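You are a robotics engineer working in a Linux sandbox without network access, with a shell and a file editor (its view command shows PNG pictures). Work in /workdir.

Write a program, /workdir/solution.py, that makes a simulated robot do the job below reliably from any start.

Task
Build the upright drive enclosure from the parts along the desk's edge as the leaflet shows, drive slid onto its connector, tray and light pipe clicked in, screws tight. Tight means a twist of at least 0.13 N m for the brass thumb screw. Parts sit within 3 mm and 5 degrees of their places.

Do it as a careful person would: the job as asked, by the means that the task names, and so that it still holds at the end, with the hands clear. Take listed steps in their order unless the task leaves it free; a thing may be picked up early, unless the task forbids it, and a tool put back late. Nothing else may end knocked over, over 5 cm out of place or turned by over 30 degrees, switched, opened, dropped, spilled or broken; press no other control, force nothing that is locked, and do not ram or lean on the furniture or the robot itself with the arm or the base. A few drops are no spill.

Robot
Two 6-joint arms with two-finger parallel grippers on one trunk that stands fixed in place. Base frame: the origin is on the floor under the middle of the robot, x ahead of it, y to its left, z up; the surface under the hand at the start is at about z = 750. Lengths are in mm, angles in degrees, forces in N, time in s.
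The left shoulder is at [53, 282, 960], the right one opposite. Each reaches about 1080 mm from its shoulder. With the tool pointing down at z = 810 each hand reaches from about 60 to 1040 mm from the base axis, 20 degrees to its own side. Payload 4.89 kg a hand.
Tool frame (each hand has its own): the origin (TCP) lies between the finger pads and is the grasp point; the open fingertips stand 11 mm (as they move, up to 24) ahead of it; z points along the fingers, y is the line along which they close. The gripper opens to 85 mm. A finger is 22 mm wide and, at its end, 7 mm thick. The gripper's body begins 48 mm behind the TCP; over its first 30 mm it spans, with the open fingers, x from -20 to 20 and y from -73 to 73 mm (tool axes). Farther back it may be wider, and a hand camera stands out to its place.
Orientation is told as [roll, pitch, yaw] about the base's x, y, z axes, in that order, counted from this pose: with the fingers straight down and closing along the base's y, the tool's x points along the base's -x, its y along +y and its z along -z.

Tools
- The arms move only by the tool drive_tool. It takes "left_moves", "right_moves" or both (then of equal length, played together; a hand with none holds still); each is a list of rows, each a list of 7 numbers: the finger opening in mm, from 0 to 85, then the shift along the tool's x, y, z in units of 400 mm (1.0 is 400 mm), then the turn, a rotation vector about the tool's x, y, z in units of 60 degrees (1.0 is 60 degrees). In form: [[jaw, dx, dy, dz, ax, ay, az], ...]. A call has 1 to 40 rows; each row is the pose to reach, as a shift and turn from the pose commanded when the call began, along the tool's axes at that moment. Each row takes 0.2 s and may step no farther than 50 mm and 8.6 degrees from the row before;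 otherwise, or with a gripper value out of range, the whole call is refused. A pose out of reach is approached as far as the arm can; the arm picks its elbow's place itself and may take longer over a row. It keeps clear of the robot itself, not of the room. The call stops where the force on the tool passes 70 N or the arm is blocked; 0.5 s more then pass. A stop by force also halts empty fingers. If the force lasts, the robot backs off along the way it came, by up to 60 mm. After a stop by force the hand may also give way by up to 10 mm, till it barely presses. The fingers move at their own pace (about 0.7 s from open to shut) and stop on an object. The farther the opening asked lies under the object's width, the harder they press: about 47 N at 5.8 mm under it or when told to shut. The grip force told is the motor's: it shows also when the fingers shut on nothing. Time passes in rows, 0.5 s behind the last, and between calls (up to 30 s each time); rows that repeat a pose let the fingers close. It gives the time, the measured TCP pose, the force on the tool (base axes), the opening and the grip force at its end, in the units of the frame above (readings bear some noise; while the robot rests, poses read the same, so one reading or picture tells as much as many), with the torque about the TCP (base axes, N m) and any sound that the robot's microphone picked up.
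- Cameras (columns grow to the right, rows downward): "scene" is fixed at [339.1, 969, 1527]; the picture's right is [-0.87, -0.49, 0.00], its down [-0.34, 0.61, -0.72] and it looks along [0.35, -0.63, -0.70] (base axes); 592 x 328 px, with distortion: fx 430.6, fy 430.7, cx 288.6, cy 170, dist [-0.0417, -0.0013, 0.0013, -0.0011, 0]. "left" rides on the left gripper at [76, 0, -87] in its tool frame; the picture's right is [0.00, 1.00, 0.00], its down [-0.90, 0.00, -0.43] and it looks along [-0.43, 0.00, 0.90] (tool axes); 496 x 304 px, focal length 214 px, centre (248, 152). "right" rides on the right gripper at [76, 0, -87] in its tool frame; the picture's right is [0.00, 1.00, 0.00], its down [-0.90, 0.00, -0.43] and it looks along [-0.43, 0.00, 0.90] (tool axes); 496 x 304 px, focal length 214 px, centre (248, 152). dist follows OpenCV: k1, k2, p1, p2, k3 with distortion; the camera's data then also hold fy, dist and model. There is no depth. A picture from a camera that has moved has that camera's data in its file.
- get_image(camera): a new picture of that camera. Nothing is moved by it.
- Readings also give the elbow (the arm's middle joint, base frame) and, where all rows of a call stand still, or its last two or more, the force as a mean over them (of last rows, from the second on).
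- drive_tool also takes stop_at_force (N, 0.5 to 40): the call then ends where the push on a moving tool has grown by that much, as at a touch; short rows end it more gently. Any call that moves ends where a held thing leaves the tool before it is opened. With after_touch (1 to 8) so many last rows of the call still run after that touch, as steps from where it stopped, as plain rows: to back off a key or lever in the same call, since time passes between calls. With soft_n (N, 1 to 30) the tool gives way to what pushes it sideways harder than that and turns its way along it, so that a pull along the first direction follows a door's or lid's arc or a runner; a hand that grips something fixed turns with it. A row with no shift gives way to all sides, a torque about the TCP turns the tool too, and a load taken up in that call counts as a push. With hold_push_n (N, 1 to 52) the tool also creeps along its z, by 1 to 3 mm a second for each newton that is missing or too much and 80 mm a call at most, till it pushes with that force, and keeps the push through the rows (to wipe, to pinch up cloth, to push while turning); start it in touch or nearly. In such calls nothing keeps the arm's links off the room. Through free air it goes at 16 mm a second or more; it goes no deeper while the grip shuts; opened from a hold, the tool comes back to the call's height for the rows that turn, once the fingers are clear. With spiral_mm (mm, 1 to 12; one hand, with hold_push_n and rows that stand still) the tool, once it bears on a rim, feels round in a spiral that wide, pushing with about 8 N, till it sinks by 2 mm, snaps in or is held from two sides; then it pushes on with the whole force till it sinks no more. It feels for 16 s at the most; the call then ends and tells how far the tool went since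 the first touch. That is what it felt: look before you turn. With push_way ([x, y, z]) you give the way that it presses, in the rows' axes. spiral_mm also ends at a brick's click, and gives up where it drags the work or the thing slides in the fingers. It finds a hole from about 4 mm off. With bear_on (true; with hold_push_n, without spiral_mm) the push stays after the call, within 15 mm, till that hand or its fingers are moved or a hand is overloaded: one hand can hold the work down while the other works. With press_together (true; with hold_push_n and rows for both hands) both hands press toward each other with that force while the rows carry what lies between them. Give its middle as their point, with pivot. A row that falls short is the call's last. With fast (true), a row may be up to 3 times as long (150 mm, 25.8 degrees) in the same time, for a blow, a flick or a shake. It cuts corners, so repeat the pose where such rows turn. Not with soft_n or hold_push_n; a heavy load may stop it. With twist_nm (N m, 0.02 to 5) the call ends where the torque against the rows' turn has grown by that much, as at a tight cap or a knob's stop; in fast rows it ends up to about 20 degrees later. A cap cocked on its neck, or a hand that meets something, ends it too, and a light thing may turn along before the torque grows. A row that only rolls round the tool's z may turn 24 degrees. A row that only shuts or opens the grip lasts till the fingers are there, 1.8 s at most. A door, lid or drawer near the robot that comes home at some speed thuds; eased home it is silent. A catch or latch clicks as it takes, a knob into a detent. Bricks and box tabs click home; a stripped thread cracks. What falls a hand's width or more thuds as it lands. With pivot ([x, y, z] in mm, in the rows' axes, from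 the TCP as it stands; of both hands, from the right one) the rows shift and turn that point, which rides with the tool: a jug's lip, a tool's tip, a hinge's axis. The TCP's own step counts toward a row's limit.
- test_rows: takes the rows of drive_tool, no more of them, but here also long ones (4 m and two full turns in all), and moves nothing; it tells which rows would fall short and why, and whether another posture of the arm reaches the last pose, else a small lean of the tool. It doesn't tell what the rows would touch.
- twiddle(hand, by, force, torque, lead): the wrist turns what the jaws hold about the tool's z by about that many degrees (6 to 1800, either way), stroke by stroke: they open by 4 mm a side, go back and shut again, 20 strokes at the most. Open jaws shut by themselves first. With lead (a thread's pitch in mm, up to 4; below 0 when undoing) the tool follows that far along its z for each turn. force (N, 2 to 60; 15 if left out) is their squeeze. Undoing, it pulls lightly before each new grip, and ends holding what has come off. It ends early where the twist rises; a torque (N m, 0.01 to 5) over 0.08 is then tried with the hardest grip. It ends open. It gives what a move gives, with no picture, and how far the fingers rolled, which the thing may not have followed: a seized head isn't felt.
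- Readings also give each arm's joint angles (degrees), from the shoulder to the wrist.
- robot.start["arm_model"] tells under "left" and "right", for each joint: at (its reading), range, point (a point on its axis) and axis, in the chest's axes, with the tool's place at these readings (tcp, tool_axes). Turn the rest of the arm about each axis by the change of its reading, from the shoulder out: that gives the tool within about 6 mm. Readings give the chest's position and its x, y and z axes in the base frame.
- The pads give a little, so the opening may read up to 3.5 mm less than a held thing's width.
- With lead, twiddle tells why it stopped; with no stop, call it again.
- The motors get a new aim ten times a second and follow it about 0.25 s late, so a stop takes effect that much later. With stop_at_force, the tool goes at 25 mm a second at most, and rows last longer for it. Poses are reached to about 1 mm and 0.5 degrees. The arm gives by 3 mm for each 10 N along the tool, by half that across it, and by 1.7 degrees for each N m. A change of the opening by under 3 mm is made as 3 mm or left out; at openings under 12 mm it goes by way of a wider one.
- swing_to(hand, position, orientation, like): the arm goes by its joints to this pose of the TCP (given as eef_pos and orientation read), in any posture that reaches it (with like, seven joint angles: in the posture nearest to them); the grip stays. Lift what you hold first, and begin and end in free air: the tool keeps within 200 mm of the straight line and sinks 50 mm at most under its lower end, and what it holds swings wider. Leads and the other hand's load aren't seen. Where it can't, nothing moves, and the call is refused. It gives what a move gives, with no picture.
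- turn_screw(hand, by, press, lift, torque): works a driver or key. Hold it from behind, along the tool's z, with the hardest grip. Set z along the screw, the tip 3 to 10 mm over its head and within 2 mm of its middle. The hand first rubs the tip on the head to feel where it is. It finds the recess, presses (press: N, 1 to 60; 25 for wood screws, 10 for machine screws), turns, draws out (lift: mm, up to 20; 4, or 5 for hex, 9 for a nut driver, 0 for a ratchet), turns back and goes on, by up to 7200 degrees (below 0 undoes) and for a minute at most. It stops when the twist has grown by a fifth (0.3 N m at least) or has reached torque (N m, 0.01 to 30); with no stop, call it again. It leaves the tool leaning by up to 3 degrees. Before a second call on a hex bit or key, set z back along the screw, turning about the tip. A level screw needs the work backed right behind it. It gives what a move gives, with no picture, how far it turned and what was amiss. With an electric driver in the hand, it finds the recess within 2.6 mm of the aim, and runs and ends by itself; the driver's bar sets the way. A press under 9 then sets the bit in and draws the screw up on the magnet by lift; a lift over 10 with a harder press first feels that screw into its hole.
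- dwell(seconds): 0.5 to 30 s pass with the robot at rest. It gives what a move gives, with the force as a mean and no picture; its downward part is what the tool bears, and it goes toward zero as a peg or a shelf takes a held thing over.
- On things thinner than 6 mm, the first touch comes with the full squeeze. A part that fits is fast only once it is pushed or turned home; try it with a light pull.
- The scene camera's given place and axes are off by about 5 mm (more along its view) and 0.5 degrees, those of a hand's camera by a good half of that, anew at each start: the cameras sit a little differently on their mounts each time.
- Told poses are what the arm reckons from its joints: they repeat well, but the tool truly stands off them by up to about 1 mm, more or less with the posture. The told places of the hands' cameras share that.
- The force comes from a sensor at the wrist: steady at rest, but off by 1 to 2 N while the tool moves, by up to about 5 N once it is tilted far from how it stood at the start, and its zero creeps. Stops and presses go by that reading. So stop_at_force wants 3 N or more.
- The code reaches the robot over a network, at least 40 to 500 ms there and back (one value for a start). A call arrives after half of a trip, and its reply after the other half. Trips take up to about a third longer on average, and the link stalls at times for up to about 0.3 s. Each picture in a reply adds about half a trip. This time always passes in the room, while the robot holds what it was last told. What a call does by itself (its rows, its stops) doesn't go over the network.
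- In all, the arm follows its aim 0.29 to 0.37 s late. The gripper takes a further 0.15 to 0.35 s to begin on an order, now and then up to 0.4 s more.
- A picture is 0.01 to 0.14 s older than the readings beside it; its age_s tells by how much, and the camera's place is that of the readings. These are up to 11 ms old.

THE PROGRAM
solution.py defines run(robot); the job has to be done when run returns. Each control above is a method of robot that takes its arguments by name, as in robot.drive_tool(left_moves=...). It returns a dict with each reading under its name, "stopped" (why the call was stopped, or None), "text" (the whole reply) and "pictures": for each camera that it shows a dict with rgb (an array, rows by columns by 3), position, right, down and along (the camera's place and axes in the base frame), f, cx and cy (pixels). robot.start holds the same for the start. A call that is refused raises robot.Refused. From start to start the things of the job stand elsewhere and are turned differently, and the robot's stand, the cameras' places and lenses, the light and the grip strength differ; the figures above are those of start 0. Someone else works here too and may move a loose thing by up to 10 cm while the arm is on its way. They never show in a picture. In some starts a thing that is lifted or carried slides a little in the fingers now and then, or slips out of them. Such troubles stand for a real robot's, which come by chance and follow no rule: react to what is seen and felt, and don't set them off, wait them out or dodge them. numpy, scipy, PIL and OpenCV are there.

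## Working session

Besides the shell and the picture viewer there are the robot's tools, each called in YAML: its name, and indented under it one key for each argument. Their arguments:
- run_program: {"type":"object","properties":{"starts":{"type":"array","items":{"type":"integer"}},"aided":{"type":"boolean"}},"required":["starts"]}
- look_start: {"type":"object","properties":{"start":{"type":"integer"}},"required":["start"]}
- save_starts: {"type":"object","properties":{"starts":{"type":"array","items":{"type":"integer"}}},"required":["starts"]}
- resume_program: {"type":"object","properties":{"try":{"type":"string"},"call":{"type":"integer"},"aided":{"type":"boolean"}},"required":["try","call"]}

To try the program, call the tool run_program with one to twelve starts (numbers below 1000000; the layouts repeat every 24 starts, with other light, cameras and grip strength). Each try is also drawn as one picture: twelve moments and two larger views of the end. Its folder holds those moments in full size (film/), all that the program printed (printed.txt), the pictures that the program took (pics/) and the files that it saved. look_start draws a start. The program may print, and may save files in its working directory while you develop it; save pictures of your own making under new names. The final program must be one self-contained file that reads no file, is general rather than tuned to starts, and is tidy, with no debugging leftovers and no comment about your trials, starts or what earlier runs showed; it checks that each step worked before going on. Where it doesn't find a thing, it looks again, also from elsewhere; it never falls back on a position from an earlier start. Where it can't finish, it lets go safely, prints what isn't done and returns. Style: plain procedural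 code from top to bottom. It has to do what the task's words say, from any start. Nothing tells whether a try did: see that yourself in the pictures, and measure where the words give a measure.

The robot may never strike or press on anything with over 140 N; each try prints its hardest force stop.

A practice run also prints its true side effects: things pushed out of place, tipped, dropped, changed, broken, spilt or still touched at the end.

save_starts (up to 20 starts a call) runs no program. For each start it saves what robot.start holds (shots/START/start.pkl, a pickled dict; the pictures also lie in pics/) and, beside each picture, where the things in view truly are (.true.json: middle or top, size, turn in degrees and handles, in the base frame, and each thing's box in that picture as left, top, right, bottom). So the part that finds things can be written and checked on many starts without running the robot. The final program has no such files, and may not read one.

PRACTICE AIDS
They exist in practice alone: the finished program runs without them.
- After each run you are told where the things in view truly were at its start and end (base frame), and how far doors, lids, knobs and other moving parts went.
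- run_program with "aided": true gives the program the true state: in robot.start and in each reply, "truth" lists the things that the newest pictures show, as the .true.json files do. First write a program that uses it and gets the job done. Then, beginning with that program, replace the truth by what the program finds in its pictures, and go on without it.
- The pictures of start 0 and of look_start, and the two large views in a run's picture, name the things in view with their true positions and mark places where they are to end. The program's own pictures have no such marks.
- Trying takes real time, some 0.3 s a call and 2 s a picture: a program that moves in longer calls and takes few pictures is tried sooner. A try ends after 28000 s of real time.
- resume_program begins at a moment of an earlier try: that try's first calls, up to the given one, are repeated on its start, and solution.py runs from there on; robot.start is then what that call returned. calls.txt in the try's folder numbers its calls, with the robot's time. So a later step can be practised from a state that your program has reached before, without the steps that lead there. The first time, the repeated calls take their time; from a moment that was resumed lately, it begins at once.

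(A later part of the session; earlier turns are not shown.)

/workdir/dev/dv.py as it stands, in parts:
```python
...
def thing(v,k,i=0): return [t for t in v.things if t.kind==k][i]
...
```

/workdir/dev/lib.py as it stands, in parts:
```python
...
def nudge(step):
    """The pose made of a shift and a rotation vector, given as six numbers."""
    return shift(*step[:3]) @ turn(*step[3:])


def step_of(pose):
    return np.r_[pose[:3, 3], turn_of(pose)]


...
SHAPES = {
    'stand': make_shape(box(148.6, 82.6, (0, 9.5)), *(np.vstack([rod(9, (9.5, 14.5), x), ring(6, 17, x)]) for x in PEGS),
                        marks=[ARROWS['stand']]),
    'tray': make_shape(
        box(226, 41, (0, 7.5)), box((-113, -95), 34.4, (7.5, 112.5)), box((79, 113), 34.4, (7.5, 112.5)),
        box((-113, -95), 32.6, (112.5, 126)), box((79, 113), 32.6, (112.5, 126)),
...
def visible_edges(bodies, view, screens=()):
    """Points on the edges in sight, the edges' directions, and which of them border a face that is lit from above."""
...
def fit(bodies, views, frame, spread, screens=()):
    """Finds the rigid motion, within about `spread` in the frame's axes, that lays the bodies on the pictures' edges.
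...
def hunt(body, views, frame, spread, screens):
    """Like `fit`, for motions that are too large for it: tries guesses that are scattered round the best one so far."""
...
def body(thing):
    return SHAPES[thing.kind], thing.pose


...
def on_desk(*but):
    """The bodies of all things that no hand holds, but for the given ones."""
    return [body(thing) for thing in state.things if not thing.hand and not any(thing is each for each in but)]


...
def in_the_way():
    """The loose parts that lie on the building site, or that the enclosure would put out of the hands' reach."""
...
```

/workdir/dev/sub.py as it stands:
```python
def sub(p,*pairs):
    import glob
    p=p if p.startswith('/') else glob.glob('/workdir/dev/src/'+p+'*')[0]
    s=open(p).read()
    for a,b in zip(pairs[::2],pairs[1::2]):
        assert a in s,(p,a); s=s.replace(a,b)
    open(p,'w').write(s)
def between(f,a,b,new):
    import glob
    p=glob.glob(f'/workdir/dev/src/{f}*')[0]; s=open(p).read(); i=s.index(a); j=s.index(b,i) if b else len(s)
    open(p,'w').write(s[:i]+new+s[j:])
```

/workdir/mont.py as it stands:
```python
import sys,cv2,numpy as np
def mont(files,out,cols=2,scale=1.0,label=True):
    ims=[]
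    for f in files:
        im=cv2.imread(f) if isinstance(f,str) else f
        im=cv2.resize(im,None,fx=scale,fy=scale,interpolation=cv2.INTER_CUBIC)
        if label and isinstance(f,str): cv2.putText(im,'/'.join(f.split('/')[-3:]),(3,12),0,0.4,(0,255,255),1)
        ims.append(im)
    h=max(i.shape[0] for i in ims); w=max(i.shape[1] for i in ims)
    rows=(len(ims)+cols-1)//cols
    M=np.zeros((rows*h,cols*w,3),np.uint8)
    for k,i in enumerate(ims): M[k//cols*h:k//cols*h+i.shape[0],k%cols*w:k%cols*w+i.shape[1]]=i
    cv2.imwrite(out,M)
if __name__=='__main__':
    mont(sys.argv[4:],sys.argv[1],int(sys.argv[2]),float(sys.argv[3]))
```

```bash
cd /workdir && cat dev/src/80_*
```

```text
# ---------------------------------------------------------------- handling parts

# How far a part that has just been placed may be seen from its seat, along x, y and z.
LEEWAYS = {'pad': (28, 6, 7), 'drive': (12, 4, 2.5), 'screw': (4, 4, 8), 'pipe': (4, 4, 8)}


def grasp(hold, thing, views):
    """Comes up to the thing, looks once more and shuts the jaws on it. Gives the tool's pose aimed at, or None."""
    side, relative = hold.side, inv(thing.pose) @ hold.at
    travel(side, hold.at @ shift(z=-APPROACH), hold.width + SLACK)
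    if not confirm(thing, views, look(side)):
        return None
    at = thing.pose @ relative
    state.shunned.append(at)
    settle(side, at @ shift(z=-30), at[:3, 3], 0.6)
    feel(side, at, 4)
    if norm((tool(side) - at)[:3, 3]) > 3.5:
        raise Setback(f'the fingers met something on their way to the {thing.kind}')
    settle(side, at, at[:3, 3], 0.45)
    if thing.kind == 'stand':
        # Its pegs are so short that the fingertips have to be right down on the plate, and shut gently.
        set_jaws(side, hold.width + 6)
        feel(side, shift(z=-8) @ tool(side), 2)
        set_jaws(side, hold.width - 1.5)
    set_jaws(side, 0)
    if abs(opening(side) - hold.width) > 2.5 or not gripping(side):
        raise miss(thing, 'is not squarely between the jaws')
    return state.shunned.pop()


def pick_up(thing, hold):
    """Looks at the thing and lifts it. Tells whether it still lay so that the hold could be had."""
    side, views = hold.side, inspect(hold.side, thing)
    hold = best(holds([hold], thing.pose, on_desk(thing)))
    at = hold and grasp(hold, thing, views)
    if at is None:
        return False
    x, _, z, _, pitch, _ = step_of(inv(tool(side)) @ at)
    thing.hand = thing.side = side
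    thing.origin, thing.grip, thing.in_hand = thing.pose, hold, shift(x, 0, z) @ turn(y=pitch) @ inv(hold.pose)
    if move(side, shift(z=LIFT) @ tool(side), 5, stop_at_force=16):
        if gripping(side):
            move(side, at, 3)
            let_go(side)
        raise Setback(f'the {thing.kind} did not come along')
    return True


def slipped(thing):
    return opening(thing.hand) < thing.grip.width - 4 or not gripping(thing.hand)


def look_past(thing):
    """Takes a picture with the thing in hand. A large one shows whether it has slid down or swung in the fingers."""
    if slipped(thing):
        raise Setback(f'the {thing.kind} has left the hand')
    side = thing.hand
    view, across = look(side), tool(side)[:3, 1]
    if thing.kind in ('tray', 'drive', 'sleeve'):
        pads = shift(*carry(tool(side), np.array([0, 0, fingertip(opening(side)) - 8])))
        pads = pads @ turn(z=np.degrees(np.arctan2(-across[0], across[1])))
        _, match = fit([body(thing)], [view], pads, (0.4, 0.2, 0.4, 0.2, 0.4, 0.2), on_desk())
        slide, better = hunt(body(thing), [view], pads, (1.2, 0.2, 8, 0.2, 4, 0.2), on_desk())
        if better > max(0.42, match + 0.12):
            thing.pose = slide @ thing.pose
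            thing.in_hand = inv(tool(side)) @ thing.pose
    view.hand.append(body(thing))
    return view


def line_up(thing, pose, tolerance=0.2):
    """Brings the held thing to the pose, with most care for its lower end."""
    foot = SHAPES[thing.kind].corners.min(axis=0) * (0, 0, 1)
    settle(thing.hand, pose @ inv(thing.in_hand), carry(pose, foot), tolerance)


def let_go(side):
    if thing := held(side):
        thing.hand = None
    set_jaws(side, min(85, opening(side) + SLACK))
    back = (tool(side) @ shift(z=-way) for way in range(5, APPROACH + 1, 8))
    drive(side, list(itertools.takewhile(lambda pose: joints(side, pose) is not None, back)))


def put_down(thing, pose):
    """Stands the held thing on the desk. If it touches early, it may have slid in the fingers, and is tried once more."""
    side = thing.hand
    for _ in range(2):
        travel(side, shift(z=25) @ pose @ inv(thing.in_hand))
        look_past(thing)
        line_up(thing, shift(z=18) @ pose, 0.5)
        if not feel(side, shift(z=-29) @ tool(side), 2):
            raise Setback(f'the {thing.kind} meets nothing')
        if thing.pose[2, 3] < pose[2, 3] + 6:
            break
    thing.doubted, thing.pose = thing.pose[2, 3] > pose[2, 3] + 6, pose
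    let_go(side)


def sink(thing, level, beyond, within):
    """Lowers the held thing to the level, or as far beyond it, and feels round for the way in wherever it catches."""
    side = thing.hand
    for attempt in range(4):
        feel(side, shift(z=level - beyond - thing.pose[2, 3]) @ tool(side))
        if thing.pose[2, 3] > level + within and not attempt:
            look_past(thing)
        if thing.pose[2, 3] > level + within:
            press(side, 10, spiral_mm=3)
            press(side, 1)
        if thing.pose[2, 3] < level + within:
            return
    raise Setback(f'the {thing.kind} does not go in')


def sink_pins(thing, pose, aside, depth):
    """Feels for the surface beside the holes first, then sinks the thing's pins that deep under it."""
    side = thing.hand
    move(side, shift(*aside) @ pose @ inv(thing.in_hand))
    if not feel(side, shift(z=-14) @ tool(side), 1.5):
        raise Setback(f'the {thing.kind} meets nothing')
    surface = thing.pose[2, 3]
    move(side, shift(z=6) @ tool(side))
    line_up(thing, shift(z=thing.pose[2, 3] - pose[2, 3]) @ pose)
    sink(thing, surface - depth, 4, 1.3)


def click_home(side, name):
    for push in 15, 30, 45, 52:
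        press(side, push)
        if state.clicked:
            break
    press(side, 1)
    if not state.clicked:
        raise Setback(f'the {name} does not click in')


def connect(thing):
    """Slides the drive onto its connector while the other hand steadies the tray by its thick post.

    The connector sits low, so the push comes from the drive's rear and slopes down: that keeps the drive level.
    """
    tray = part('tray')
    pair = best(push_holds(thing.pose, tray.pose, on_desk(thing, tray)))
    if not pair or grasp(pair.helper, tray, []) is None or grasp(pair.pusher, thing, []) is None:
        raise Setback('the hands get no hold to push the drive')
    side, level, anchor = pair.pusher.side, tool(pair.pusher.side), tool(pair.helper.side)
    along, sloping = tray.pose[:3, 0], (tray.pose @ turn(y=(15, 9, 20)[state.setbacks.count(state.finished) % 3]))[:3, 0]
    state.clicked = False
    for push in 8, 8, 12, 17, 22, 27, 33, 39, 45, 52, 52:
        before, aside = tool(side), force(side) @ tool(side)[:3, 1]
        easing = np.array([0, 0.1 * aside, 0, 0, turn_of(inv(before) @ level)[1], 0])
        press(side, push, sloping if push > 8 else along, [before @ nudge(easing * min(1, row / 4)) for row in range(1, 11)])
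        gone = (tool(side) - before)[:3, 3] @ along
        if push == 8:
            thing.pose = thing.pose @ shift(gone)
        elif state.clicked or gone > 7:
            break
    for _ in range(2):
        press(side, 1, sloping)
    if state.clicked:
        thing.pose = seat_of(thing.step) @ shift(DRIVE_TRAVEL)
    relocate(tray, shift(*(tool(pair.helper.side) - anchor)[:2, 3]) @ tray.pose)
    let_go(side)
    let_go(pair.helper.side)
    if not state.clicked:
        raise Setback('the drive does not go onto its connector')


def tighten(side):
    """Starts the thread of the gripped screw without letting go, then turns it down stroke by stroke."""
    rolls = (tool(side) @ turn(z=angle) for angle in range(20, 181, 20))
    press(side, 5, poses=list(itertools.takewhile(lambda pose: joints(side, pose, 5) is not None, rolls)), twist_nm=0.5)
    for _ in range(5):
        reason = note(state.robot.twiddle(hand=side, by=1800, torque=0.2, lead=0.8))['stopped']
        if reason:
            break
    let_go(side)
    if 'rose to the torque' not in (reason or ''):
        raise Setback('the screw does not run down and tighten')


def poke(grips, pose, obstacles):
    """Brings shut fingertips down to the pose, or as near as they get. Gives the hand."""
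    hold = best(holds(grips, pose, obstacles))
    if not hold:
        raise Setback('the fingertips have no room')
    travel(hold.side, shift(z=25) @ hold.at, 0)
    settle(hold.side, shift(z=12) @ hold.at, pose[:3, 3], 0.3)
    feel(hold.side, shift(z=-12) @ tool(hold.side), 2)
    return hold.side


def misfit(thing):
    """Looks at a part that has been placed. Gives the shift and turn of its top from where it should be."""
    base, shape = part(thing.step.base), SHAPES[thing.kind]
    views = inspect(thing.side, base, subject=thing)
    frame, tilt, fits = shift(*top_of(thing) - base.pose[:3, 3]) @ base.pose, 100 / shape.radius, []
    for x, z in [(x, 0) for x in fan(24, 6)] if thing.kind == 'pad' else [(0, z) for z in range(0, 31, 5)]:
        guess = frame @ shift(x, 0, z) @ inv(frame)
        motion, match = displacement([(shape, guess @ thing.pose)], views, guess @ frame, (1.5, 0.4, 1.5, tilt, tilt, 1),
                                     on_desk(thing))
        fits.append((match - 0.08 * bool(x or z), motion @ guess))
    match, motion = max(fits, key=lambda result: result[0])
    error = step_of(inv(frame) @ motion @ frame)
    if match < 0.3 or (abs(error[:3]) > LEEWAYS.get(thing.kind, (4, 4, 2.5))).any():
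        thing.pose, thing.step, thing.doubted = motion @ thing.pose, None, True
        raise Setback(f'the {thing.kind} is not in its seat')
    return error


def level_pad(pad):
    """Feels whether the pad is down in its pocket. From the rim it is rubbed round under the fingertips till it drops."""
    angles = np.linspace(0, 4 * np.pi, 39)
    for reach in 5, 6, 8, 10:
        error = misfit(pad)
        seat = seat_of(pad.step)
        side = poke(NUDGES, seat @ shift(error[0], 0, 10), on_desk(pad))
        press(side, 4)
        proud = lowest(hand_bodies(tool(side), 0)) - top_of(pad)[2]
        level = max(proud, error[2] - 0.6) < 0.25 * (reach - 4) and norm(error[3:5]) < reach - 1
        if not level:
            path = np.minimum(1, angles / 7) * [reach * np.cos(angles) - error[0], 3.5 * np.sin(angles), 0 * angles]
            drive(side, [shift(*seat[:3, :3] @ point) @ tool(side) for point in [*path.T, (-error[0], 0, 0)]])
        move(side, shift(z=LIFT) @ tool(side))
        if level:
            return
    raise Setback('the pad does not drop into its pocket')


def finish(thing):
    """Checks that a part which has been placed sits right, and makes it fast."""
    if thing.kind == 'pad':
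        return level_pad(thing)
    error = misfit(thing)
    if thing.kind == 'drive':
        connect(thing)
    elif thing.kind == 'screw':
        hold = best(holds([thing.grip], shift(z=error[2]) @ thing.pose, on_desk(thing)))
        if not hold or grasp(hold, part('sleeve'), []) is None:
            raise Setback('the hand gets no hold on the screw')
        tighten(hold.side)
    elif thing.kind == 'pipe':
        side = poke(POKES, seat_of(thing.step) @ shift(z=11), on_desk(thing))
        click_home(side, thing.kind)
        move(side, shift(z=LIFT) @ tool(side))


def fit_in(thing, step, spin, views):
    """Puts the held thing in its seat, spun about its axis as given. Tells whether it is fast already."""
    side, kind = thing.hand, thing.kind

    def over(rise, along=0):
        return seat_of(step) @ shift(along, 0, rise) @ spin

    travel(side, over(step.entry + 6, -5 * (kind == 'board')) @ inv(thing.in_hand))
    if not confirm(part(step.base), views, look_past(thing)):
        raise Setback(f'the {step.base} has moved')
    state.clicked = False
    if kind in ('rail', 'screw'):
        sink_pins(thing, over(step.entry), -8 * np.sign(step.seat[0, 3]) * seat_of(step)[:3, 0], 4 if kind == 'rail' else 5.5)
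    else:
        line_up(thing, over(step.entry))
        sink(thing, over(step.drop)[2, 3], 0 if step.drop else 5, 6 if kind == 'tray' else 3)
    if kind == 'tray':
        click_home(side, kind)
    elif kind == 'pad':
        line_up(thing, over(max(step.drop, thing.pose[2, 3] - seat_of(step)[2, 3] + 0.5)))
    thing.hand, thing.pose, thing.step = None, over(0), step
    (tighten if kind == 'screw' else let_go)(side)
    return kind in ('tray', 'screw')


# ---------------------------------------------------------------- the job

ATTEMPTS = 7


def advance(step):
    """Makes one move toward getting the step done, and tells whether it is done."""
    state.spare = 3
    if placed(step):
        finish(placed(step))
        return True
    state.spare = 6
    thing, hold = next_move(step)
    state.spare = 3
    if hold.spot is not None:
        if pick_up(thing, hold):
            put_down(thing, hold.at @ inv(hold.pose))
        return False
    if step.base:
        views = inspect(hold.side, part(step.base), step.seat[:3, 3])
        hold = best(seat_holds([hold], step, on_desk(thing)))
        return hold and pick_up(thing, hold) and fit_in(
            thing, step, inv(seat_of(step)) @ shift(z=-step.drop) @ hold.at @ inv(hold.pose), views)
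    if norm(step_of(inv(state.site) @ thing.pose)) > 4 and pick_up(thing, hold):
        put_down(thing, state.site)
    inspect(hold.side, thing)
    thing.step = step if norm(step_of(inv(state.site) @ thing.pose)) < 4 else None
    return thing.step


def build():
    """Does the steps that are left. Until the tray is on, the site is still open to choice."""
    if state.finished < 2:
        part('stand').step, state.finished = None, 0
        choose_site()
    for step in STEPS[state.finished:]:
        if not any(advance(step) for _ in range(12)):
            raise Setback(f'the {step.kind} gets no nearer to its seat')
        state.finished, state.clicked = state.finished + 1, False


def adopt(thing):
    """A part that came down right over a free seat counts as placed there, until a close look shows otherwise."""
    for step in STEPS[2:]:
        if step.kind == thing.kind == ORDER[state.finished] and not placed(step) and not thing.step:
            x, y, _ = abs(carry(inv(seat_of(step)), middle_of(thing)))
            if x < (26 if thing.kind == 'pad' else 12) and y < 14:
                thing.step, thing.pose, thing.doubted = step, seat_of(step), False


def clear_doubts():
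    """Looks closely at each part that fell, or that was found anew."""
    for thing in loose():
        if thing.doubted:
            with contextlib.suppress(Setback):
                inspect(thing.side, thing)
            thing.doubted = False
            if thing.kind == 'pad' and not thing.missed:
                adopt(thing)


def free_hands():
    """Puts down what is still held, and brings both arms to rest."""
    state.spare = 3
    for side in SIDES:
        if thing := held(side):
            with contextlib.suppress(Setback):
                set_jaws(side, 0)
            if slipped(thing):
                thing.hand, thing.doubted, thing.pose = None, True, shift(z=DESK - lowest([body(thing)])) @ thing.pose
                adopt(thing)
        if not held(side) and state.jaws[side] < 85:
            let_go(side)
    for side in SIDES:
        if thing := held(side):
            hold = relay(thing, [thing.grip], GRIPS[thing.kind], on_desk(), [])
            put_down(thing, hold.at @ inv(hold.pose) if hold else thing.origin)
    for side in sorted(SIDES, key=lambda side: -tool(side)[2, 3]):
        rest(side)


def give_up():
    """Lowers what is still held until it stands on something, and takes the hands away."""
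    for side in SIDES:
        if held(side):
            with contextlib.suppress(Setback):
                drive(side, straight(tool(side), shift(z=DESK - tool(side)[2, 3]) @ tool(side), 3), stop_at_force=6)
            let_go(side)
        drive(side, raised(side, tool(side), DESK + 310))


def run(robot):
    vars(state).update(robot=robot, reading=robot.start, jaws=dict.fromkeys(SIDES, 85), mounts=dict.fromkeys(SIDES, CAMERA),
                       things=[], homes={}, shunned=[], mirages={kind: [] for kind in SHAPES}, setbacks=[], front=None,
                       clicked=False, finished=0)
    while state.finished < len(STEPS) and state.setbacks.count(state.finished) < ATTEMPTS:
        try:
            if state.setbacks:
                free_hands()
            take_stock(overview(len(state.setbacks)))
            clear_doubts()
            build()
        except (Setback, robot.Refused) as trouble:
            print(f'Setback: {trouble}.')
            state.setbacks.append(state.finished)
    try:
        free_hands()
    except (Setback, robot.Refused):
        give_up()
    undone = ORDER[state.finished:]
    print(f'Not fitted: {", ".join(undone)}.' if undone else 'The enclosure is built.')
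```

```bash
cd /workdir && cat dev/trace.py dev/ev.py dev/t_stock.py dev/build.sh dev/sub.py; ls dev runs | head -150
```

```text
# ---- dev harness
import pickle, os, sys, glob, time, traceback, builtins
np.set_printoptions(precision=1, suppress=True, linewidth=200); cv2.setNumThreads(1)
LOG = open('log.txt', 'w')
def log(*a): builtins.print(state.robot.n, *a, file=LOG, flush=True)
def print(*a):
    where = '<'.join(f.name for f in traceback.extract_tb(sys.exc_info()[2])[::-1] if f.name not in ('w', 'run', 'build', '_advance')) if sys.exc_info()[2] else ''
    builtins.print(state.robot.n, *a, where); log('!!', *a, where)
def ps(P): return '(%.1f %.1f %.1f yaw %.1f up %s)' % (*P[:3, 3], np.degrees(np.arctan2(P[1, 0], P[0, 0])), np.degrees(np.arcsin(P[2, :2].clip(-1, 1))))
TN = {'stand': 'enclosure stand', 'tray': 'upright tray', 'pad': 'damper pad', 'board': 'bridge board', 'drive': 'archive drive', 'wedge': 'locking wedge', 'rail': 'drive rail', 'sleeve': 'upright sleeve', 'screw': 'brass thumb screw', 'pipe': 'light pipe'}
def tru(thing):
    T = [t for t in state.robot.truth or [] if t['name'] == TN.get(thing.kind) and 'size' in t]
    if not T: return ''
    t = min(T, key=lambda t: norm(t['centre'] - middle_of(thing))); return 'TRUE-mid %s yaw %d tilt %s' % (t['centre'] - middle_of(thing), t['yaw'], t['tilt'])
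class Spy:
    def __init__(s, robot, n=0): s.r = robot; s.n = n; s.start = robot.start; s.Refused = robot.Refused; s.truth = None
    def __getattr__(s, k):
        def f(**kw):
            r = getattr(s.r, k)(**kw); s.n += 1; s.t = r.get('t', 0)
            if k == 'get_image': s.truth = r.get('truth'); return r
            h = kw.get('hand') or ('left' if 'left_moves' in kw else 'right')
            chain = [f.name for f in traceback.extract_stack()[-8:-1] if f.name not in ('w', 'drive', 'move', 'advance', 'build', 'run', '<module>')][-3:]
            extra = [l.split(';')[0].replace('the force on the tool changed by as much as was asked', 'force') for l in r['text'].split('\n') if not l.startswith(('left_', 'right_', 'chest', 't:')) and 'joints allow' not in l]
            log('  .', '>'.join(chain), h[0], len(kw.get(h + '_moves', [])), *(f'{a[:4]}={b}' for a, b in kw.items() if a in ('hold_push_n', 'spiral_mm')), r[h + '_eef_pos'], r[h + '_orientation'], 'F', r[h + '_force'], 'w', r[h + '_gripper_width'], *extra)
            return r
        return f
def wrap(name, after):
    f = globals()[name]
    def w(*a, **k):
        before = a[0].pose if a and hasattr(a[0], 'pose') else None
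        r = f(*a, **k); after(r, before, *a); return r
    globals()[name] = w
def _saved(v, _, side):
    v.name = f'{state.robot.n:04d}'
    pickle.dump(dict({k: x for k, x in vars(v).items() if k != 'hand'}, w=opening(side), side=side, truth=state.robot.truth, things=[dict(vars(t), step=bool(t.step)) for t in state.things]), open(f'v{v.name}.pkl', 'wb'))
wrap('look', _saved)
FITS = []
def _fit(r, _, bodies, views, frame, *a): FITS.append('%s %.2f' % (step_of(inv(frame) @ r[0] @ frame), r[1]))
wrap('fit', _fit)
_track = track
def track(thing, views):
    FITS.clear(); b = thing.pose
    try: _track(thing, views)
    finally: log(' track', thing.kind, max(f[-4:] for f in FITS), 'moved', step_of(inv(b) @ thing.pose), ps(thing.pose), tru(thing))
wrap('confirm', lambda r, b, t, *a: log(' confirm', t.kind, r, *FITS[-2 - r:]))
wrap('look_past', lambda r, b, t: log(' inhand', t.kind, *FITS[-2:], 'moved', step_of(inv(b) @ t.pose), 'APPLIED' * (b is not t.pose), tru(t)))
_misfit = misfit
def misfit(t):
    r = None
    try: r = _misfit(t); return r
    finally: log(' misfit', t.kind, r, [f[-3:] for f in FITS[-14:]][6 * (t.kind == 'pad'):][:2], max(FITS[-14:], key=lambda f: f[-4:]), tru(t))
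REH = []
_rehearse = rehearse
def rehearse():
    REH.append(1); r = _rehearse(); REH.clear(); log('REHEARSE', ps(state.site), r); return r
wrap('next_move', lambda r, b, step: REH or log('MOVE', step.kind, ':', r[0].kind, ps(r[0].pose), r[1].side, 'z', r[1].pose[:3, 2], 'at', r[1].pose[:3, 3], '' if r[1].spot is None else '-> ' + ps(r[1].spot)))
wrap('choose_site', lambda r, b: log('SITE', ps(state.site)))
wrap('take_stock', lambda r, b, v: log('STOCK', state.front, *(f'{t.kind} {t.pose[:3, 3].round()}' for t in state.things if not t.step)))
_advance = advance
def advance(step):
    if step.kind == STOP_AT: raise SystemExit
    d = {k: v for k, v in vars(state).items() if k not in ('robot', 'things')}
    d['things'] = [dict(vars(t), step=t.step and [s is t.step for s in STEPS].index(True)) for t in state.things]; d['n'] = state.robot.n
    pickle.dump(d, open(f'mark_{state.robot.n}_{step.kind}.pkl', 'wb')); return _advance(step)
def begin(robot, name, n):
    d = pickle.load(open(glob.glob(f'/workdir/runs/{name}/mark_{n}_*.pkl')[0], 'rb')); state.shunned = []; state.setbacks = []; state.mirages = {k: [] for k in SHAPES}; vars(state).update(d); state.robot = Spy(robot, d['n']); state.robot.t = robot.start['t']
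    state.things = [SimpleNamespace(**dict(dict(doubted=False, side=t['grip'].side if 'grip' in t else 'left'), **dict(t, step=None if t['step'] is None else STEPS[t['step']]))) for t in d['things']]
    if 'left_eef_pos' in robot.start: state.reading = robot.start
_run = run; ATTEMPTS = 4
STOP_AT = os.path.exists('/workdir/dev/stop') and open('/workdir/dev/stop').read().strip()
def run(robot):
    t0 = time.process_time()
    try:
        if robot.start['t'] < 1: _run(Spy(robot))
        else:
            begin(robot, *open('/workdir/dev/resume').read().split())
            for attempt in range(5):
                try:
                    if attempt: free_hands(); take_stock(overview(attempt)); clear_doubts()
                    build(); free_hands(); print('built'); break
                except (Setback, robot.Refused) as trouble: print(f'Setback: {trouble}.'); state.setbacks.append(state.finished)
    except SystemExit: pass
    log('END cpu', round(time.process_time() - t0))
"""recorded events for offline regression"""
from dv import *
import re
TN={v:k for k,v in NAMES.items()}
def events(what,kind=r'\w+',runs=('035','036')):
    for r in runs:
        for f in sorted(glob.glob(f'/workdir/runs/{r}*/log.txt')):
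            run=f.split('/')[-2]; ns=sorted(int(g[-8:-4]) for g in glob.glob(f'/workdir/runs/{run}/v*.pkl'))
            for l in open(f):
                if m:=re.match(rf'(\d+)\s+{what} ({kind}) (?!holder)',l): yield run,[n for n in ns if n<=int(m[1])][-3:],m[2],l
def load(run,ns):
    V=[xview(run,'%04d'%n) for n in ns]; v=V[-1]
    state.things=v.things; state.mirages={k:[] for k in SHAPES}; state.lens=dict(f=v.f,centre=v.centre); used=[]
    for t in state.things:
        t.doubted=getattr(t,'doubted',False)
        if t.step: t.step=None; t.was=True
    for st in STEPS:
        c=[t for t in state.things if t.kind==st.kind and getattr(t,'was',0) and not t.step]
        if c: min(c,key=lambda t:0 if not st.base else norm((t.pose-part(st.base).pose@st.seat)[:3,3])).step=st
    return V
def truth_of(v,kind,P):
    m=carry(P,SHAPES[kind].middle); T=[t for t in v.truth or [] if t['name']==TN[kind] and 'size' in t]
    if not T: return None
    t=min(T,key=lambda t:norm(t['centre']-m)); return SimpleNamespace(err=t['centre']-m,yaw=t['yaw'],tilt=t['tilt'])
def ps(P): return '(%.1f %.1f %.1f) x %s z %s'%(*P[:3,3],P[:3,0].round(1),P[:3,2].round(1))
from ev import *
def first_views(run):
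    d=pickle.load(open(sorted(glob.glob(f'/workdir/runs/{run}/mark_*.pkl'),key=lambda f:int(f.split('_')[-2]))[0],'rb'))
    V=xviews(run,0,33)
    for v in V: v.pose=v.tool@d['mounts'][v.side]; v.clear=make_view(v.rgb,v.tool,d['mounts'][v.side],85,v.f,v.centre).clear
    return V,[SimpleNamespace(**t) for t in d['things']]
if __name__=='__main__':
  for s in range(24):
    run=f'{"035" if s<12 else "036"}_start{s}'
    if s==6: continue
    V,T=first_views(run); t=[t for t in TRUTH[s] if t['name']=='enclosure leaflet'][0]; Q=shift(*t['centre'][:2],750)@turn(z=t['yaw'])
    L=[t for t in T if t.kind=='leaflet'][0]; S=[body(t) for t in T if t.kind=='sleeve']
    t0=time.time(); mo,m=hunt(body(L),V,L.pose,(20,3,.5,.1,.1,1),S)
    print(s,step_of(inv(Q)@L.pose)[[0,1,5]].round(1),'%.2f'%refined('leaflet',L.pose,V,S)[1],step_of(inv(Q)@mo@L.pose)[[0,1,5]].round(1),'%.2f'%m,'true %.2f'%refined('leaflet',Q,V,S)[1],'%.0fs'%(time.time()-t0),flush=True)
#!/bin/bash
# build.sh [extra files] -> dev/lib.py (sources only) and solution.py (sources + extras)
cd /workdir; cat dev/src/*.py > dev/lib.py; cat dev/src/*.py "$@" > solution.py
def sub(p,*pairs):
    import glob
    p=p if p.startswith('/') else glob.glob('/workdir/dev/src/'+p+'*')[0]
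    s=open(p).read()
    for a,b in zip(pairs[::2],pairs[1::2]):
        assert a in s,(p,a); s=s.replace(a,b)
    open(p,'w').write(s)
def between(f,a,b,new):
    import glob
    p=glob.glob(f'/workdir/dev/src/{f}*')[0]; s=open(p).read(); i=s.index(a); j=s.index(b,i) if b else len(s)
    open(p,'w').write(s[:i]+new+s[j:])
dev:
ba.py
base.py
build.sh
dim_tray.py
dims.py
dv.py
ev.py
fit_truth.py
front.pkl
kin0.py
lay.py
lg
lib.py
ortho.py
picks.py
plan_view.py
poses.pkl
py
sr.py
src
src035
src036
stats.py
sub.py
t1.py
t2.py
t3.py
t4.py
t5.py
t_cand.py
t_find.py
t_hand.py
t_plan.py
t_sim.py
t_stock.py
trace.py
truth.pkl
truth.py
x.py
x1.py
x10.py
x11.py
x2.py
x3.py
x4.py
x5.py
x6.py
x7.py
x8.py
x9.py
x9b.py
x_base.py

runs:
002_start1
004_start0
005_start0
006_start7
007_start19
008_start19
009_start19
010_start19
011_start0
011_start1
011_start10
011_start11
011_start2
011_start3
011_start4
011_start5
011_start6
011_start7
011_start8
011_start9
012_start12
012_start13
012_start14
012_start15
012_start16
012_start17
012_start18
012_start19
012_start20
012_start21
012_start22
012_start23
013_start18
014_start18
015_start18
016_start18
017_start18
018_start18
019_start18
020_start18
021_start18
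022_start18
023_start18
024_start18
025_start18
026_start18
027_start18
027_start19
027_start4
028_start19
029_start19
030_start18
031_start18
032_start0
032_start1
032_start18
032_start19
032_start2
032_start4
033_start4
034_start4
035_start0
035_start1
035_start10
035_start11
035_start2
035_start3
035_start4
035_start5
035_start6
035_start7
035_start8
035_start9
036_start12
036_start13
036_start14
036_start15
036_start16
036_start17
036_start18
036_start19
036_start20
036_start21
036_start22
036_start23
037_start21
038_start21
```

```bash
cd /workdir && cat dev/dv.py dev/lg dev/x.py dev/t_hand.py
```

```text
import os; os.environ['OPENBLAS_NUM_THREADS']='1'
import sys,pickle,glob,time; sys.path[:0]=['/workdir/dev','/workdir']
with open(f'/tmp/lib{os.getpid()}.py','w') as _f: _f.write(''.join(open(f).read() for f in sorted(glob.glob('/workdir/dev/src/*.py'))))
import shutil; shutil.move(_f.name,f'/workdir/dev/l{os.getpid()}'); os.replace(f'/workdir/dev/l{os.getpid()}','/workdir/dev/lib.py')
import lib
from lib import *
from mont import mont
np.set_printoptions(precision=2,suppress=True,linewidth=220)
cv2.setNumThreads(1)
def rundir(s): return f'/workdir/runs/{"011" if s<12 else "012"}_start{s}'
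TRUTH=pickle.load(open('/workdir/dev/truth.pkl','rb'))
def load_view(f,mount=None,reading=True):
    d=pickle.load(open(f,'rb')); (h,c),=d['pictures'].items(); r=d.get('last',{h+'_gripper_width':85}); reading=reading and 'last' in d
    T=shift(*c['position']); T[:3,:3]=Rotation.from_matrix(np.array([c['right'],c['down'],c['along']]).T).as_matrix()
    tool=T@inv(lib.CAMERA); w=r[h+'_gripper_width']
    if reading: tool[:3,3]=r[h+'_eef_pos']
    return SimpleNamespace(**vars(make_view(c['rgb'],tool,mount[h] if mount else lib.CAMERA,w,c['f'],np.array([c['cx'],c['cy']])-0.5)),told=T,w=w,side=h,name=f.split('/')[-1][:-4],last=r,truth=d.get('truth'))
def overlay(view,bodies,K=4,screens=(),pad=12,gain=1.3,size=None,centre=None):
    P=project(view,visible_edges(bodies,view,screens)[0])[0]
    if not len(P): return None
    lo=np.maximum(P.min(0)-pad,0).astype(int); hi=np.minimum(P.max(0)+pad,(496,304)).astype(int)
    if centre is not None:
        c=project(view,np.array(centre,float))[0]; lo=np.maximum(c-pad,0).astype(int); hi=np.minimum(c+pad,(496,304)).astype(int)
        if (hi-lo).min()<5: return None
    if size: K=min(size[0]/(hi-lo)[0],size[1]/(hi-lo)[1])
    im=cv2.resize(np.clip(view.rgb[lo[1]:hi[1],lo[0]:hi[0],::-1]*float(gain),0,255).astype(np.uint8),None,fx=K,fy=K,interpolation=cv2.INTER_CUBIC)
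    for p in P: cv2.circle(im,tuple(np.round(((p-lo+0.5)*K-0.5)*8).astype(int)),8,(255,0,255),-1,cv2.LINE_AA,3)
    im=im[::-1,::-1].copy(); cv2.putText(im,getattr(view,'name',''),(3,12),0,0.45,(0,255,255),1)
    return im
def ortho(view,P,u,v,K=8):
    U,V=np.meshgrid(np.arange(u[0],u[1],1/K),np.arange(v[1],v[0],-1/K))
    px,_=project(view,carry(P,np.dstack([U,V,0*U])))
    return colours_at(view.rgb.astype(np.float32),px)
def gridded(im,u,v,K=8,gain=1.5,grid=10):
    im=np.clip(im[:,:,::-1]*float(gain),0,255).astype(np.uint8).copy()
    for a in range(int(np.ceil(u[0]/grid))*grid,int(u[1]),grid):
        cv2.putText(im,str(a),(int((a-u[0])*K)-8,10),0,0.35,(0,255,255),1)
        for b in range(int(np.ceil(v[0]/grid))*grid,int(v[1]),grid):
            cv2.drawMarker(im,(int((a-u[0])*K),int((v[1]-b)*K)),(0,255,255),0,4)
            cv2.putText(im,str(b),(0,int((v[1]-b)*K)+4),0,0.35,(0,255,255),1)
    return im
def mounts(s):
    f=f'/workdir/v/mount{s}.pkl'
    if not os.path.exists(f):
        pickle.dump({h:calibrate([load_view(g) for g in sorted(glob.glob(rundir(s)+f'/{h}?.pkl'))]) for h in SIDES},open(f,'wb'))
    return pickle.load(open(f,'rb'))
def survey_views(s):
    m=mounts(s); return [load_view(g,m) for h in SIDES for g in sorted(glob.glob(rundir(s)+f'/{h}?.pkl'))]
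def run_views(run,pat='*'):
    d=glob.glob(f'/workdir/runs/{run}*')[0]; m=mounts(int(d.split('start')[1]))
    return [load_view(g,m) for p in pat.split() for g in sorted(glob.glob(f'{d}/{p}.pkl'))]
NAMES={'enclosure stand':'stand','upright tray':'tray','damper pad':'pad','bridge board':'board','archive drive':'drive','locking wedge':'wedge','drive rail':'rail','upright sleeve':'sleeve','brass thumb screw':'screw','light pipe':'pipe','rail holder':'rail holder','enclosure parts holder':'parts holder','archive drive holder':'drive holder'}
def guesses(t):
    k=NAMES[t['name']]; sh=SHAPES[k]; C=shift(*t['centre'][:2],np.mean([t['centre'][2],np.mean(t['foot_top_z'])])); y=t['yaw']; B=shift(*-sh.middle)
    if k in('board','drive'): return [C@turn(z=y-90)@B]
    if t['tilt']<30: return [C@turn(z=y)@B]
    if k in('tray','rail'): return [C@turn(z=y)@turn(x=sg*t['tilt'])@B for sg in(1,-1)]
    return [C@turn(z=a)@turn(y=t['tilt'])@B for a in range(0,360,20)]
def fit_truth(t,V,screens=()):
    k=NAMES[t['name']]; sh=SHAPES[k]; R=[]
    for g in guesses(t):
        mo,m=fit([(sh,g)],V,shift(*carry(g,sh.middle)),(1,1,1,2,2,6 if k=='pipe' else 1),screens); R.append((m,0,mo@g,g))
    return max(R,key=lambda r:r[0])
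def poses(s): return pickle.load(open('/workdir/dev/poses.pkl','rb'))[s]
def pose_of(s,k,i=0): return [P for n,P in poses(s) if n==k][i]
def refit(k,P,V,sp=(1,1,1,.3,.3,1),screens=()):
    mo,m=fit([(SHAPES[k],P)],V,shift(*carry(P,SHAPES[k].middle)),sp,screens); return mo@P,m
def profile(V,P,a,b,u,v,ru,rv,K=20):
    """cross-section: mean edge strength of the line a-b (part frame) shifted by u,v over views"""
    U,W=np.meshgrid(np.arange(*ru,1/K),np.arange(rv[1],rv[0],-1/K)); acc=0
    for view in V:
        im=0
        for t in np.linspace(0,1,25):
            pts=np.array(a)+(np.subtract(b,a))*t+U[...,None]*u+W[...,None]*v
            im=im+colours_at(16*np.sqrt(view.rgb.astype(np.float32)+10),project(view,carry(P,pts))[0])/25
        im=cv2.GaussianBlur(im,(0,0),2)
        g=np.sqrt((np.gradient(im,axis=0)**2+np.gradient(im,axis=1)**2).sum(2))*K
        acc=acc+g/(g+25)
    return np.repeat((acc/acc.max()*255)[...,None],3,2)
def crop(view,c,r,size=400,gain=1.5):
    c=np.array(c,float); px,d=project(view,c); k=r*view.f/d
    U,W=np.meshgrid(np.linspace(k,-k,size),np.linspace(k,-k,size))
    im=np.clip(colours_at(view.rgb.astype(np.float32),np.dstack([U,W])+px)[:,:,::-1]/255,0,1)**(1/gain)*255
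    im=im.astype(np.uint8).copy(); cv2.putText(im,getattr(view,'name',''),(3,12),0,0.45,(0,255,255),1); return im
def xview(run,n):
    f=sorted(glob.glob(f'/workdir/runs/{run}/v{n}*.pkl'))[0]; v=SimpleNamespace(**pickle.load(open(f,'rb'))); v.hand=hand_bodies(v.tool,v.w)[:1]
    v.things=[SimpleNamespace(**t) for t in v.things]; return v
def thing(v,k,i=0): return [t for t in v.things if t.kind==k][i]
def xviews(run,a,b): return [xview(run,f[-8:-4]) for f in sorted(glob.glob(f'/workdir/runs/{run}/v*.pkl')) if a<=int(f[-8:-4])<=b]
def sheet(ims,cols=3,size=330):
    ims=[cv2.resize(i,(size,size)) if i is not None else np.zeros((size,size,3),np.uint8) for i in ims]; ims+=[ims[0]*0]*(-len(ims)%cols)
    cv2.imwrite('/workdir/v/a.png',np.vstack([np.hstack(ims[i:i+cols]) for i in range(0,len(ims),cols)]))
#!/bin/bash
# lg RUN_startS from to [regex] : log lines
awk -v a=$2 -v b=$3 '$1>=a && $1<=b' /workdir/runs/$1/log.txt | grep -E "${4:-.}" | sed 's/, / /g; s/  */ /g; s/stopped in row/stop/; s/ (\(left\|right\) hand)//' | cut -c1-${W:-190}

def run(robot):
    begin(robot, '036_start21', 98); state.spare = 3; state.jaws['right'] = 72
    s = 'right'; t = part('stand'); t.pose = shift(914.3, -31.3, 750)
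    def drv(w, P):
        state.jaws[s] = w
        for _ in range(2):
            try: return drive(s, P)
            except Setback: P = [P[-1]] * 3
    def attempt(lean, up, widths):
        T = [u for u in state.robot.get_image(camera='right')['truth'] if u['name'] == 'enclosure stand'][0]
        g = [g for g in GRIPS['stand'] if g.side == s and abs(g.pose[1, 2] - np.sin(np.radians(lean))) < .01 and g.pose[1, 0] > 0][0]
        at = shift(*T['centre'][:2], 750) @ turn(z=T['yaw']) @ g.pose; out = [lean, up, 'nominal', round(at[2, 3], 1)]
        try:
            drv(66, straight(tool(s), shift(z=14) @ at, 5)); settle(s, shift(z=10) @ at, at[:3, 3], 0.3)
            feel(s, shift(z=-18) @ tool(s), 2); out += ['touch', round(tool(s)[2, 3], 1), force(s)[2], opening(s)]
            if up: move(s, shift(z=up) @ tool(s))
            for w in widths: set_jaws(s, w); out += ['|', w, round(tool(s)[2, 3], 1), force(s)[2], opening(s)]
            low = tool(s); move(s, shift(z=8) @ tool(s), 4); drive(s, [tool(s)] * 15); out += ['up', force(s)[2], opening(s)]
            move(s, low, 3)
        except Setback as e: out += ['LOST', opening(s)]
        print(*out)
        if opening(s) > 50: drv(72, [tool(s)] * 4)
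        drv(state.jaws[s], [shift(z=14) @ tool(s)] * 2)
    for lean in 20, 30:
        for up in 0, 2, 3, 4: attempt(lean, up, [58.5, 0])
        attempt(lean, 0, [0]); attempt(lean, 2, [0])
from ev import *
lib.slipped=lambda t:False; _h=lib.hunt; _f=lib.fit; R=[]
def h(*a): n=len(R); r=_h(*a); del R[n:]; R.append(r[1]); R.append(step_of(inv(a[2])@r[0]@a[2])[[0,2,4]].round(1)); return r
def f(*a): r=_f(*a); R.append(r[1]); return r
lib.hunt=h; lib.fit=f; n=0; t0=time.time()
for i,(run,ns,k,l) in enumerate(events('inhand',*sys.argv[2:3])):
    if i%2!=int(sys.argv[1]): continue
    v,=load(run,ns[-1:]); t=next(t for t in state.things if t.hand); tr=truth_of(v,k,t.pose)
    if not tr or k=='board' and norm(tr.err[:2])>4.5: continue
    lib.look=lambda s:v; lib.tool=lambda s:t.pose@inv(t.in_hand); lib.opening=lambda s:v.w; R.clear(); b=t.pose; look_past(t); n+=1
    if b is not t.pose or norm(tr.err)>2.5 or R[1]>R[0]+.09: print(run,ns[-1],k,'%.2f %.2f'%tuple(R[:2]),R[2],'err',tr.err.round(1),*(['APPLIED',truth_of(v,k,t.pose).err.round(1)] if b is not t.pose else []),flush=True)
print(n,time.time()-t0)
```

```bash
cd /workdir && cat > /tmp/e1.py <<'EOF'
from sub import sub, between
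between('30','def hunt(','def mount_from' if 0 else None,'''def hunt(bodies, views, frame, spread, screens):
    """Like `fit`, for motions that are too large for it: tries guesses that are scattered round the best one so far."""
    leader = np.eye(4), 0
    for step in [np.zeros(6), *np.random.default_rng(0).normal(0, 0.75, (50, 6)) * spread]:
        guess = leader[0] @ frame @ nudge(step) @ inv(frame)
        motion, match = fit(moved(bodies, guess), views, guess @ frame, np.divide(spread, 3), screens)
        oddity = norm(step_of(inv(frame) @ motion @ guess @ frame) / spread) ** 2
        leader = max(leader, (motion @ guess, match - 0.012 * oddity), key=score_of)
    return leader


''')
sub('30','''        moved = [(shape, motion @ pose) for shape, pose in bodies]
        edges = [(view, *visible_edges(moved, view, screens)) for view in views]''','''        edges = [(view, *visible_edges(moved(bodies, motion), view, screens)) for view in views]''')
sub('10','''def unit(vectors):''','''def moved(bodies, motion):
    return [(shape, motion @ pose) for shape, pose in bodies]


def unit(vectors):''')
sub('60','''    moved = in_the_way()
    total = sum(3 + SHAPES[thing.kind].radius / 25 for thing in moved)''','''    cleared = in_the_way()
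    total = sum(3 + SHAPES[thing.kind].radius / 25 for thing in cleared)''','on_desk(*gone, *moved)','on_desk(*gone, *cleared)')
sub('80','hunt(body(thing), [view]','hunt([body(thing)], [view]')
sub('70','hunt((SHAPES[kind], guess), views','hunt([(SHAPES[kind], guess)], views')
EOF
dev/py /tmp/e1.py; grep -n "moved" dev/src/* | cut -c1-150; dev/lg 036_start15 330 440 'track|MOVE|!!|inhand|confirm|spir' | tail -32
```

```text
dev/src/10_geometry.py:51:def moved(bodies, motion):
dev/src/30_fit.py:101:        edges = [(view, *visible_edges(moved(bodies, motion), view, screens)) for view in views]
dev/src/30_fit.py:132:        motion, match = fit(moved(bodies, guess), views, guess @ frame, np.divide(spread, 3), screens)
dev/src/50_arm.py:42:    """Takes in a reply of the robot; held things have moved with their hands."""
dev/src/70_look.py:137:    """The pose of a loose thing, and how well it fits. It may have been moved, turned, tipped over or propped up."""
dev/src/70_look.py:154:    """The pose of a part that is built in, and how well it fits. The whole enclosure may have been moved."""
dev/src/80_hands.py:257:        raise Setback(f'the {step.base} has moved')
334 MOVE board : board (749.8 -329.5 754.4 yaw -91.2 up [-2.1 0.5]) right z [ 0. 0. -1.] at [ -6. 0. 103.7] 
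342 track tray 0.63 moved [-0.2 -0.1 0. 0. 0. -0.1] (724.6 4.3 760.7 yaw 89.6 up [-0. -0.2]) TRUE-mid [ 0.6 0.7 -0.7] yaw 90 tilt 0
346 track board 0.60 moved [ -0.8 -0.4 0.8 0.7 0.7 179.4] (749.4 -328.7 755.2 yaw 88.2 up [ 2.6 -0. ]) TRUE-mid [-0.2 7.6 -1. ] yaw -1 tilt 87
348 confirm board True [-0.1 0.1 0. -0.1 -0.1 0.1] 0.55 [-0.2 0.3 -0.2 -0. 0. 0.8] 0.53 [-0.1 0. 0.1 0. 0. 0. ] 0.58
356 inhand board [-0.3 -0. -4.4 0. 2. 0. ] 0.28 [ 2. -0. 4.6 0. 0.8 -0. ] 0.36 moved [ 3.1 0. 0.1 0. -2.9 0. ] APPLIED TRUE-mid [ 0.4 14.7 1.3] yaw 0 tilt 79
356 confirm tray True [ 0.4 0.6 0.4 0.1 -0. 0.7] 0.37 [ 0.2 4.6 3.1 0. -0. 0.8] 0.42 [-0. 0. 0. -0. 0. 0.] 0.53
364 inhand board [-1. -0. -0.7 0. 0. -0. ] 0.34 [-1.3 -0. -0.8 0. -0.7 0. ] 0.50 moved [ 2.4 -0. 0.8 -0. -0.7 -0. ] APPLIED TRUE-mid [ 0.4 7.5 -1.4] yaw 0 tilt 89
365 . fit_in>sink>press r 8 hold=10 spir=3 [725.0 70.3 893.0] [-0.3 2.1 88.7] F [-0.7 3.4 8.1] w 30.0 the right tool went since the first touch: [-0.4 -1.9 -0.6]
368 . fit_in>sink>press r 8 hold=10 spir=3 [724.0 66.6 892.8] [-1.0 2.7 88.9] F [3.5 -1.2 9.4] w 30.0 the right tool went since the first touch: [-1.4 -1.6 0.0]
371 . fit_in>sink>press r 8 hold=10 spir=3 [722.4 68.0 892.8] [-0.5 2.7 89.0] F [2.3 -2.3 9.3] w 30.0 the right tool went since the first touch: [0.2 1.5 -0.6]
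374 . fit_in>sink>press r 8 hold=10 spir=3 [722.5 68.2 892.8] [0.9 1.7 89.9] F [-4.5 2.6 8.6] w 30.0 the right tool went since the first touch: [1.5 -0.5 -0.6]
375 !! Setback: the board does not go in. sink<fit_in<advance<advance<<genexpr>
379 inhand board [-0.1 0. 0. -0. -0.2 -0. ] 0.61 [-0.2 0.1 0.2 -0. -0.4 -0. ] 0.63 moved [ 0. -0. 0. 0. -0. -0.] TRUE-mid [ 6.8 -3.3 -0.5] yaw -120 tilt 89
419 MOVE board : board (879.2 -269.9 750.0 yaw -30.0 up [0. 0.]) right z [ 0. 0. -1.] at [ -6. 0. 103.7] 
423 track tray 0.28 moved [ 0. 0. 0. 0. -0. 0.] (724.6 4.3 760.7 yaw 89.6 up [-0. -0.1]) TRUE-mid [ 2.6 11.7 -0.7] yaw 95 tilt 0
423 !! Setback: the tray is not where it was. track<track<inspect<advance<advance<<genexpr>
```

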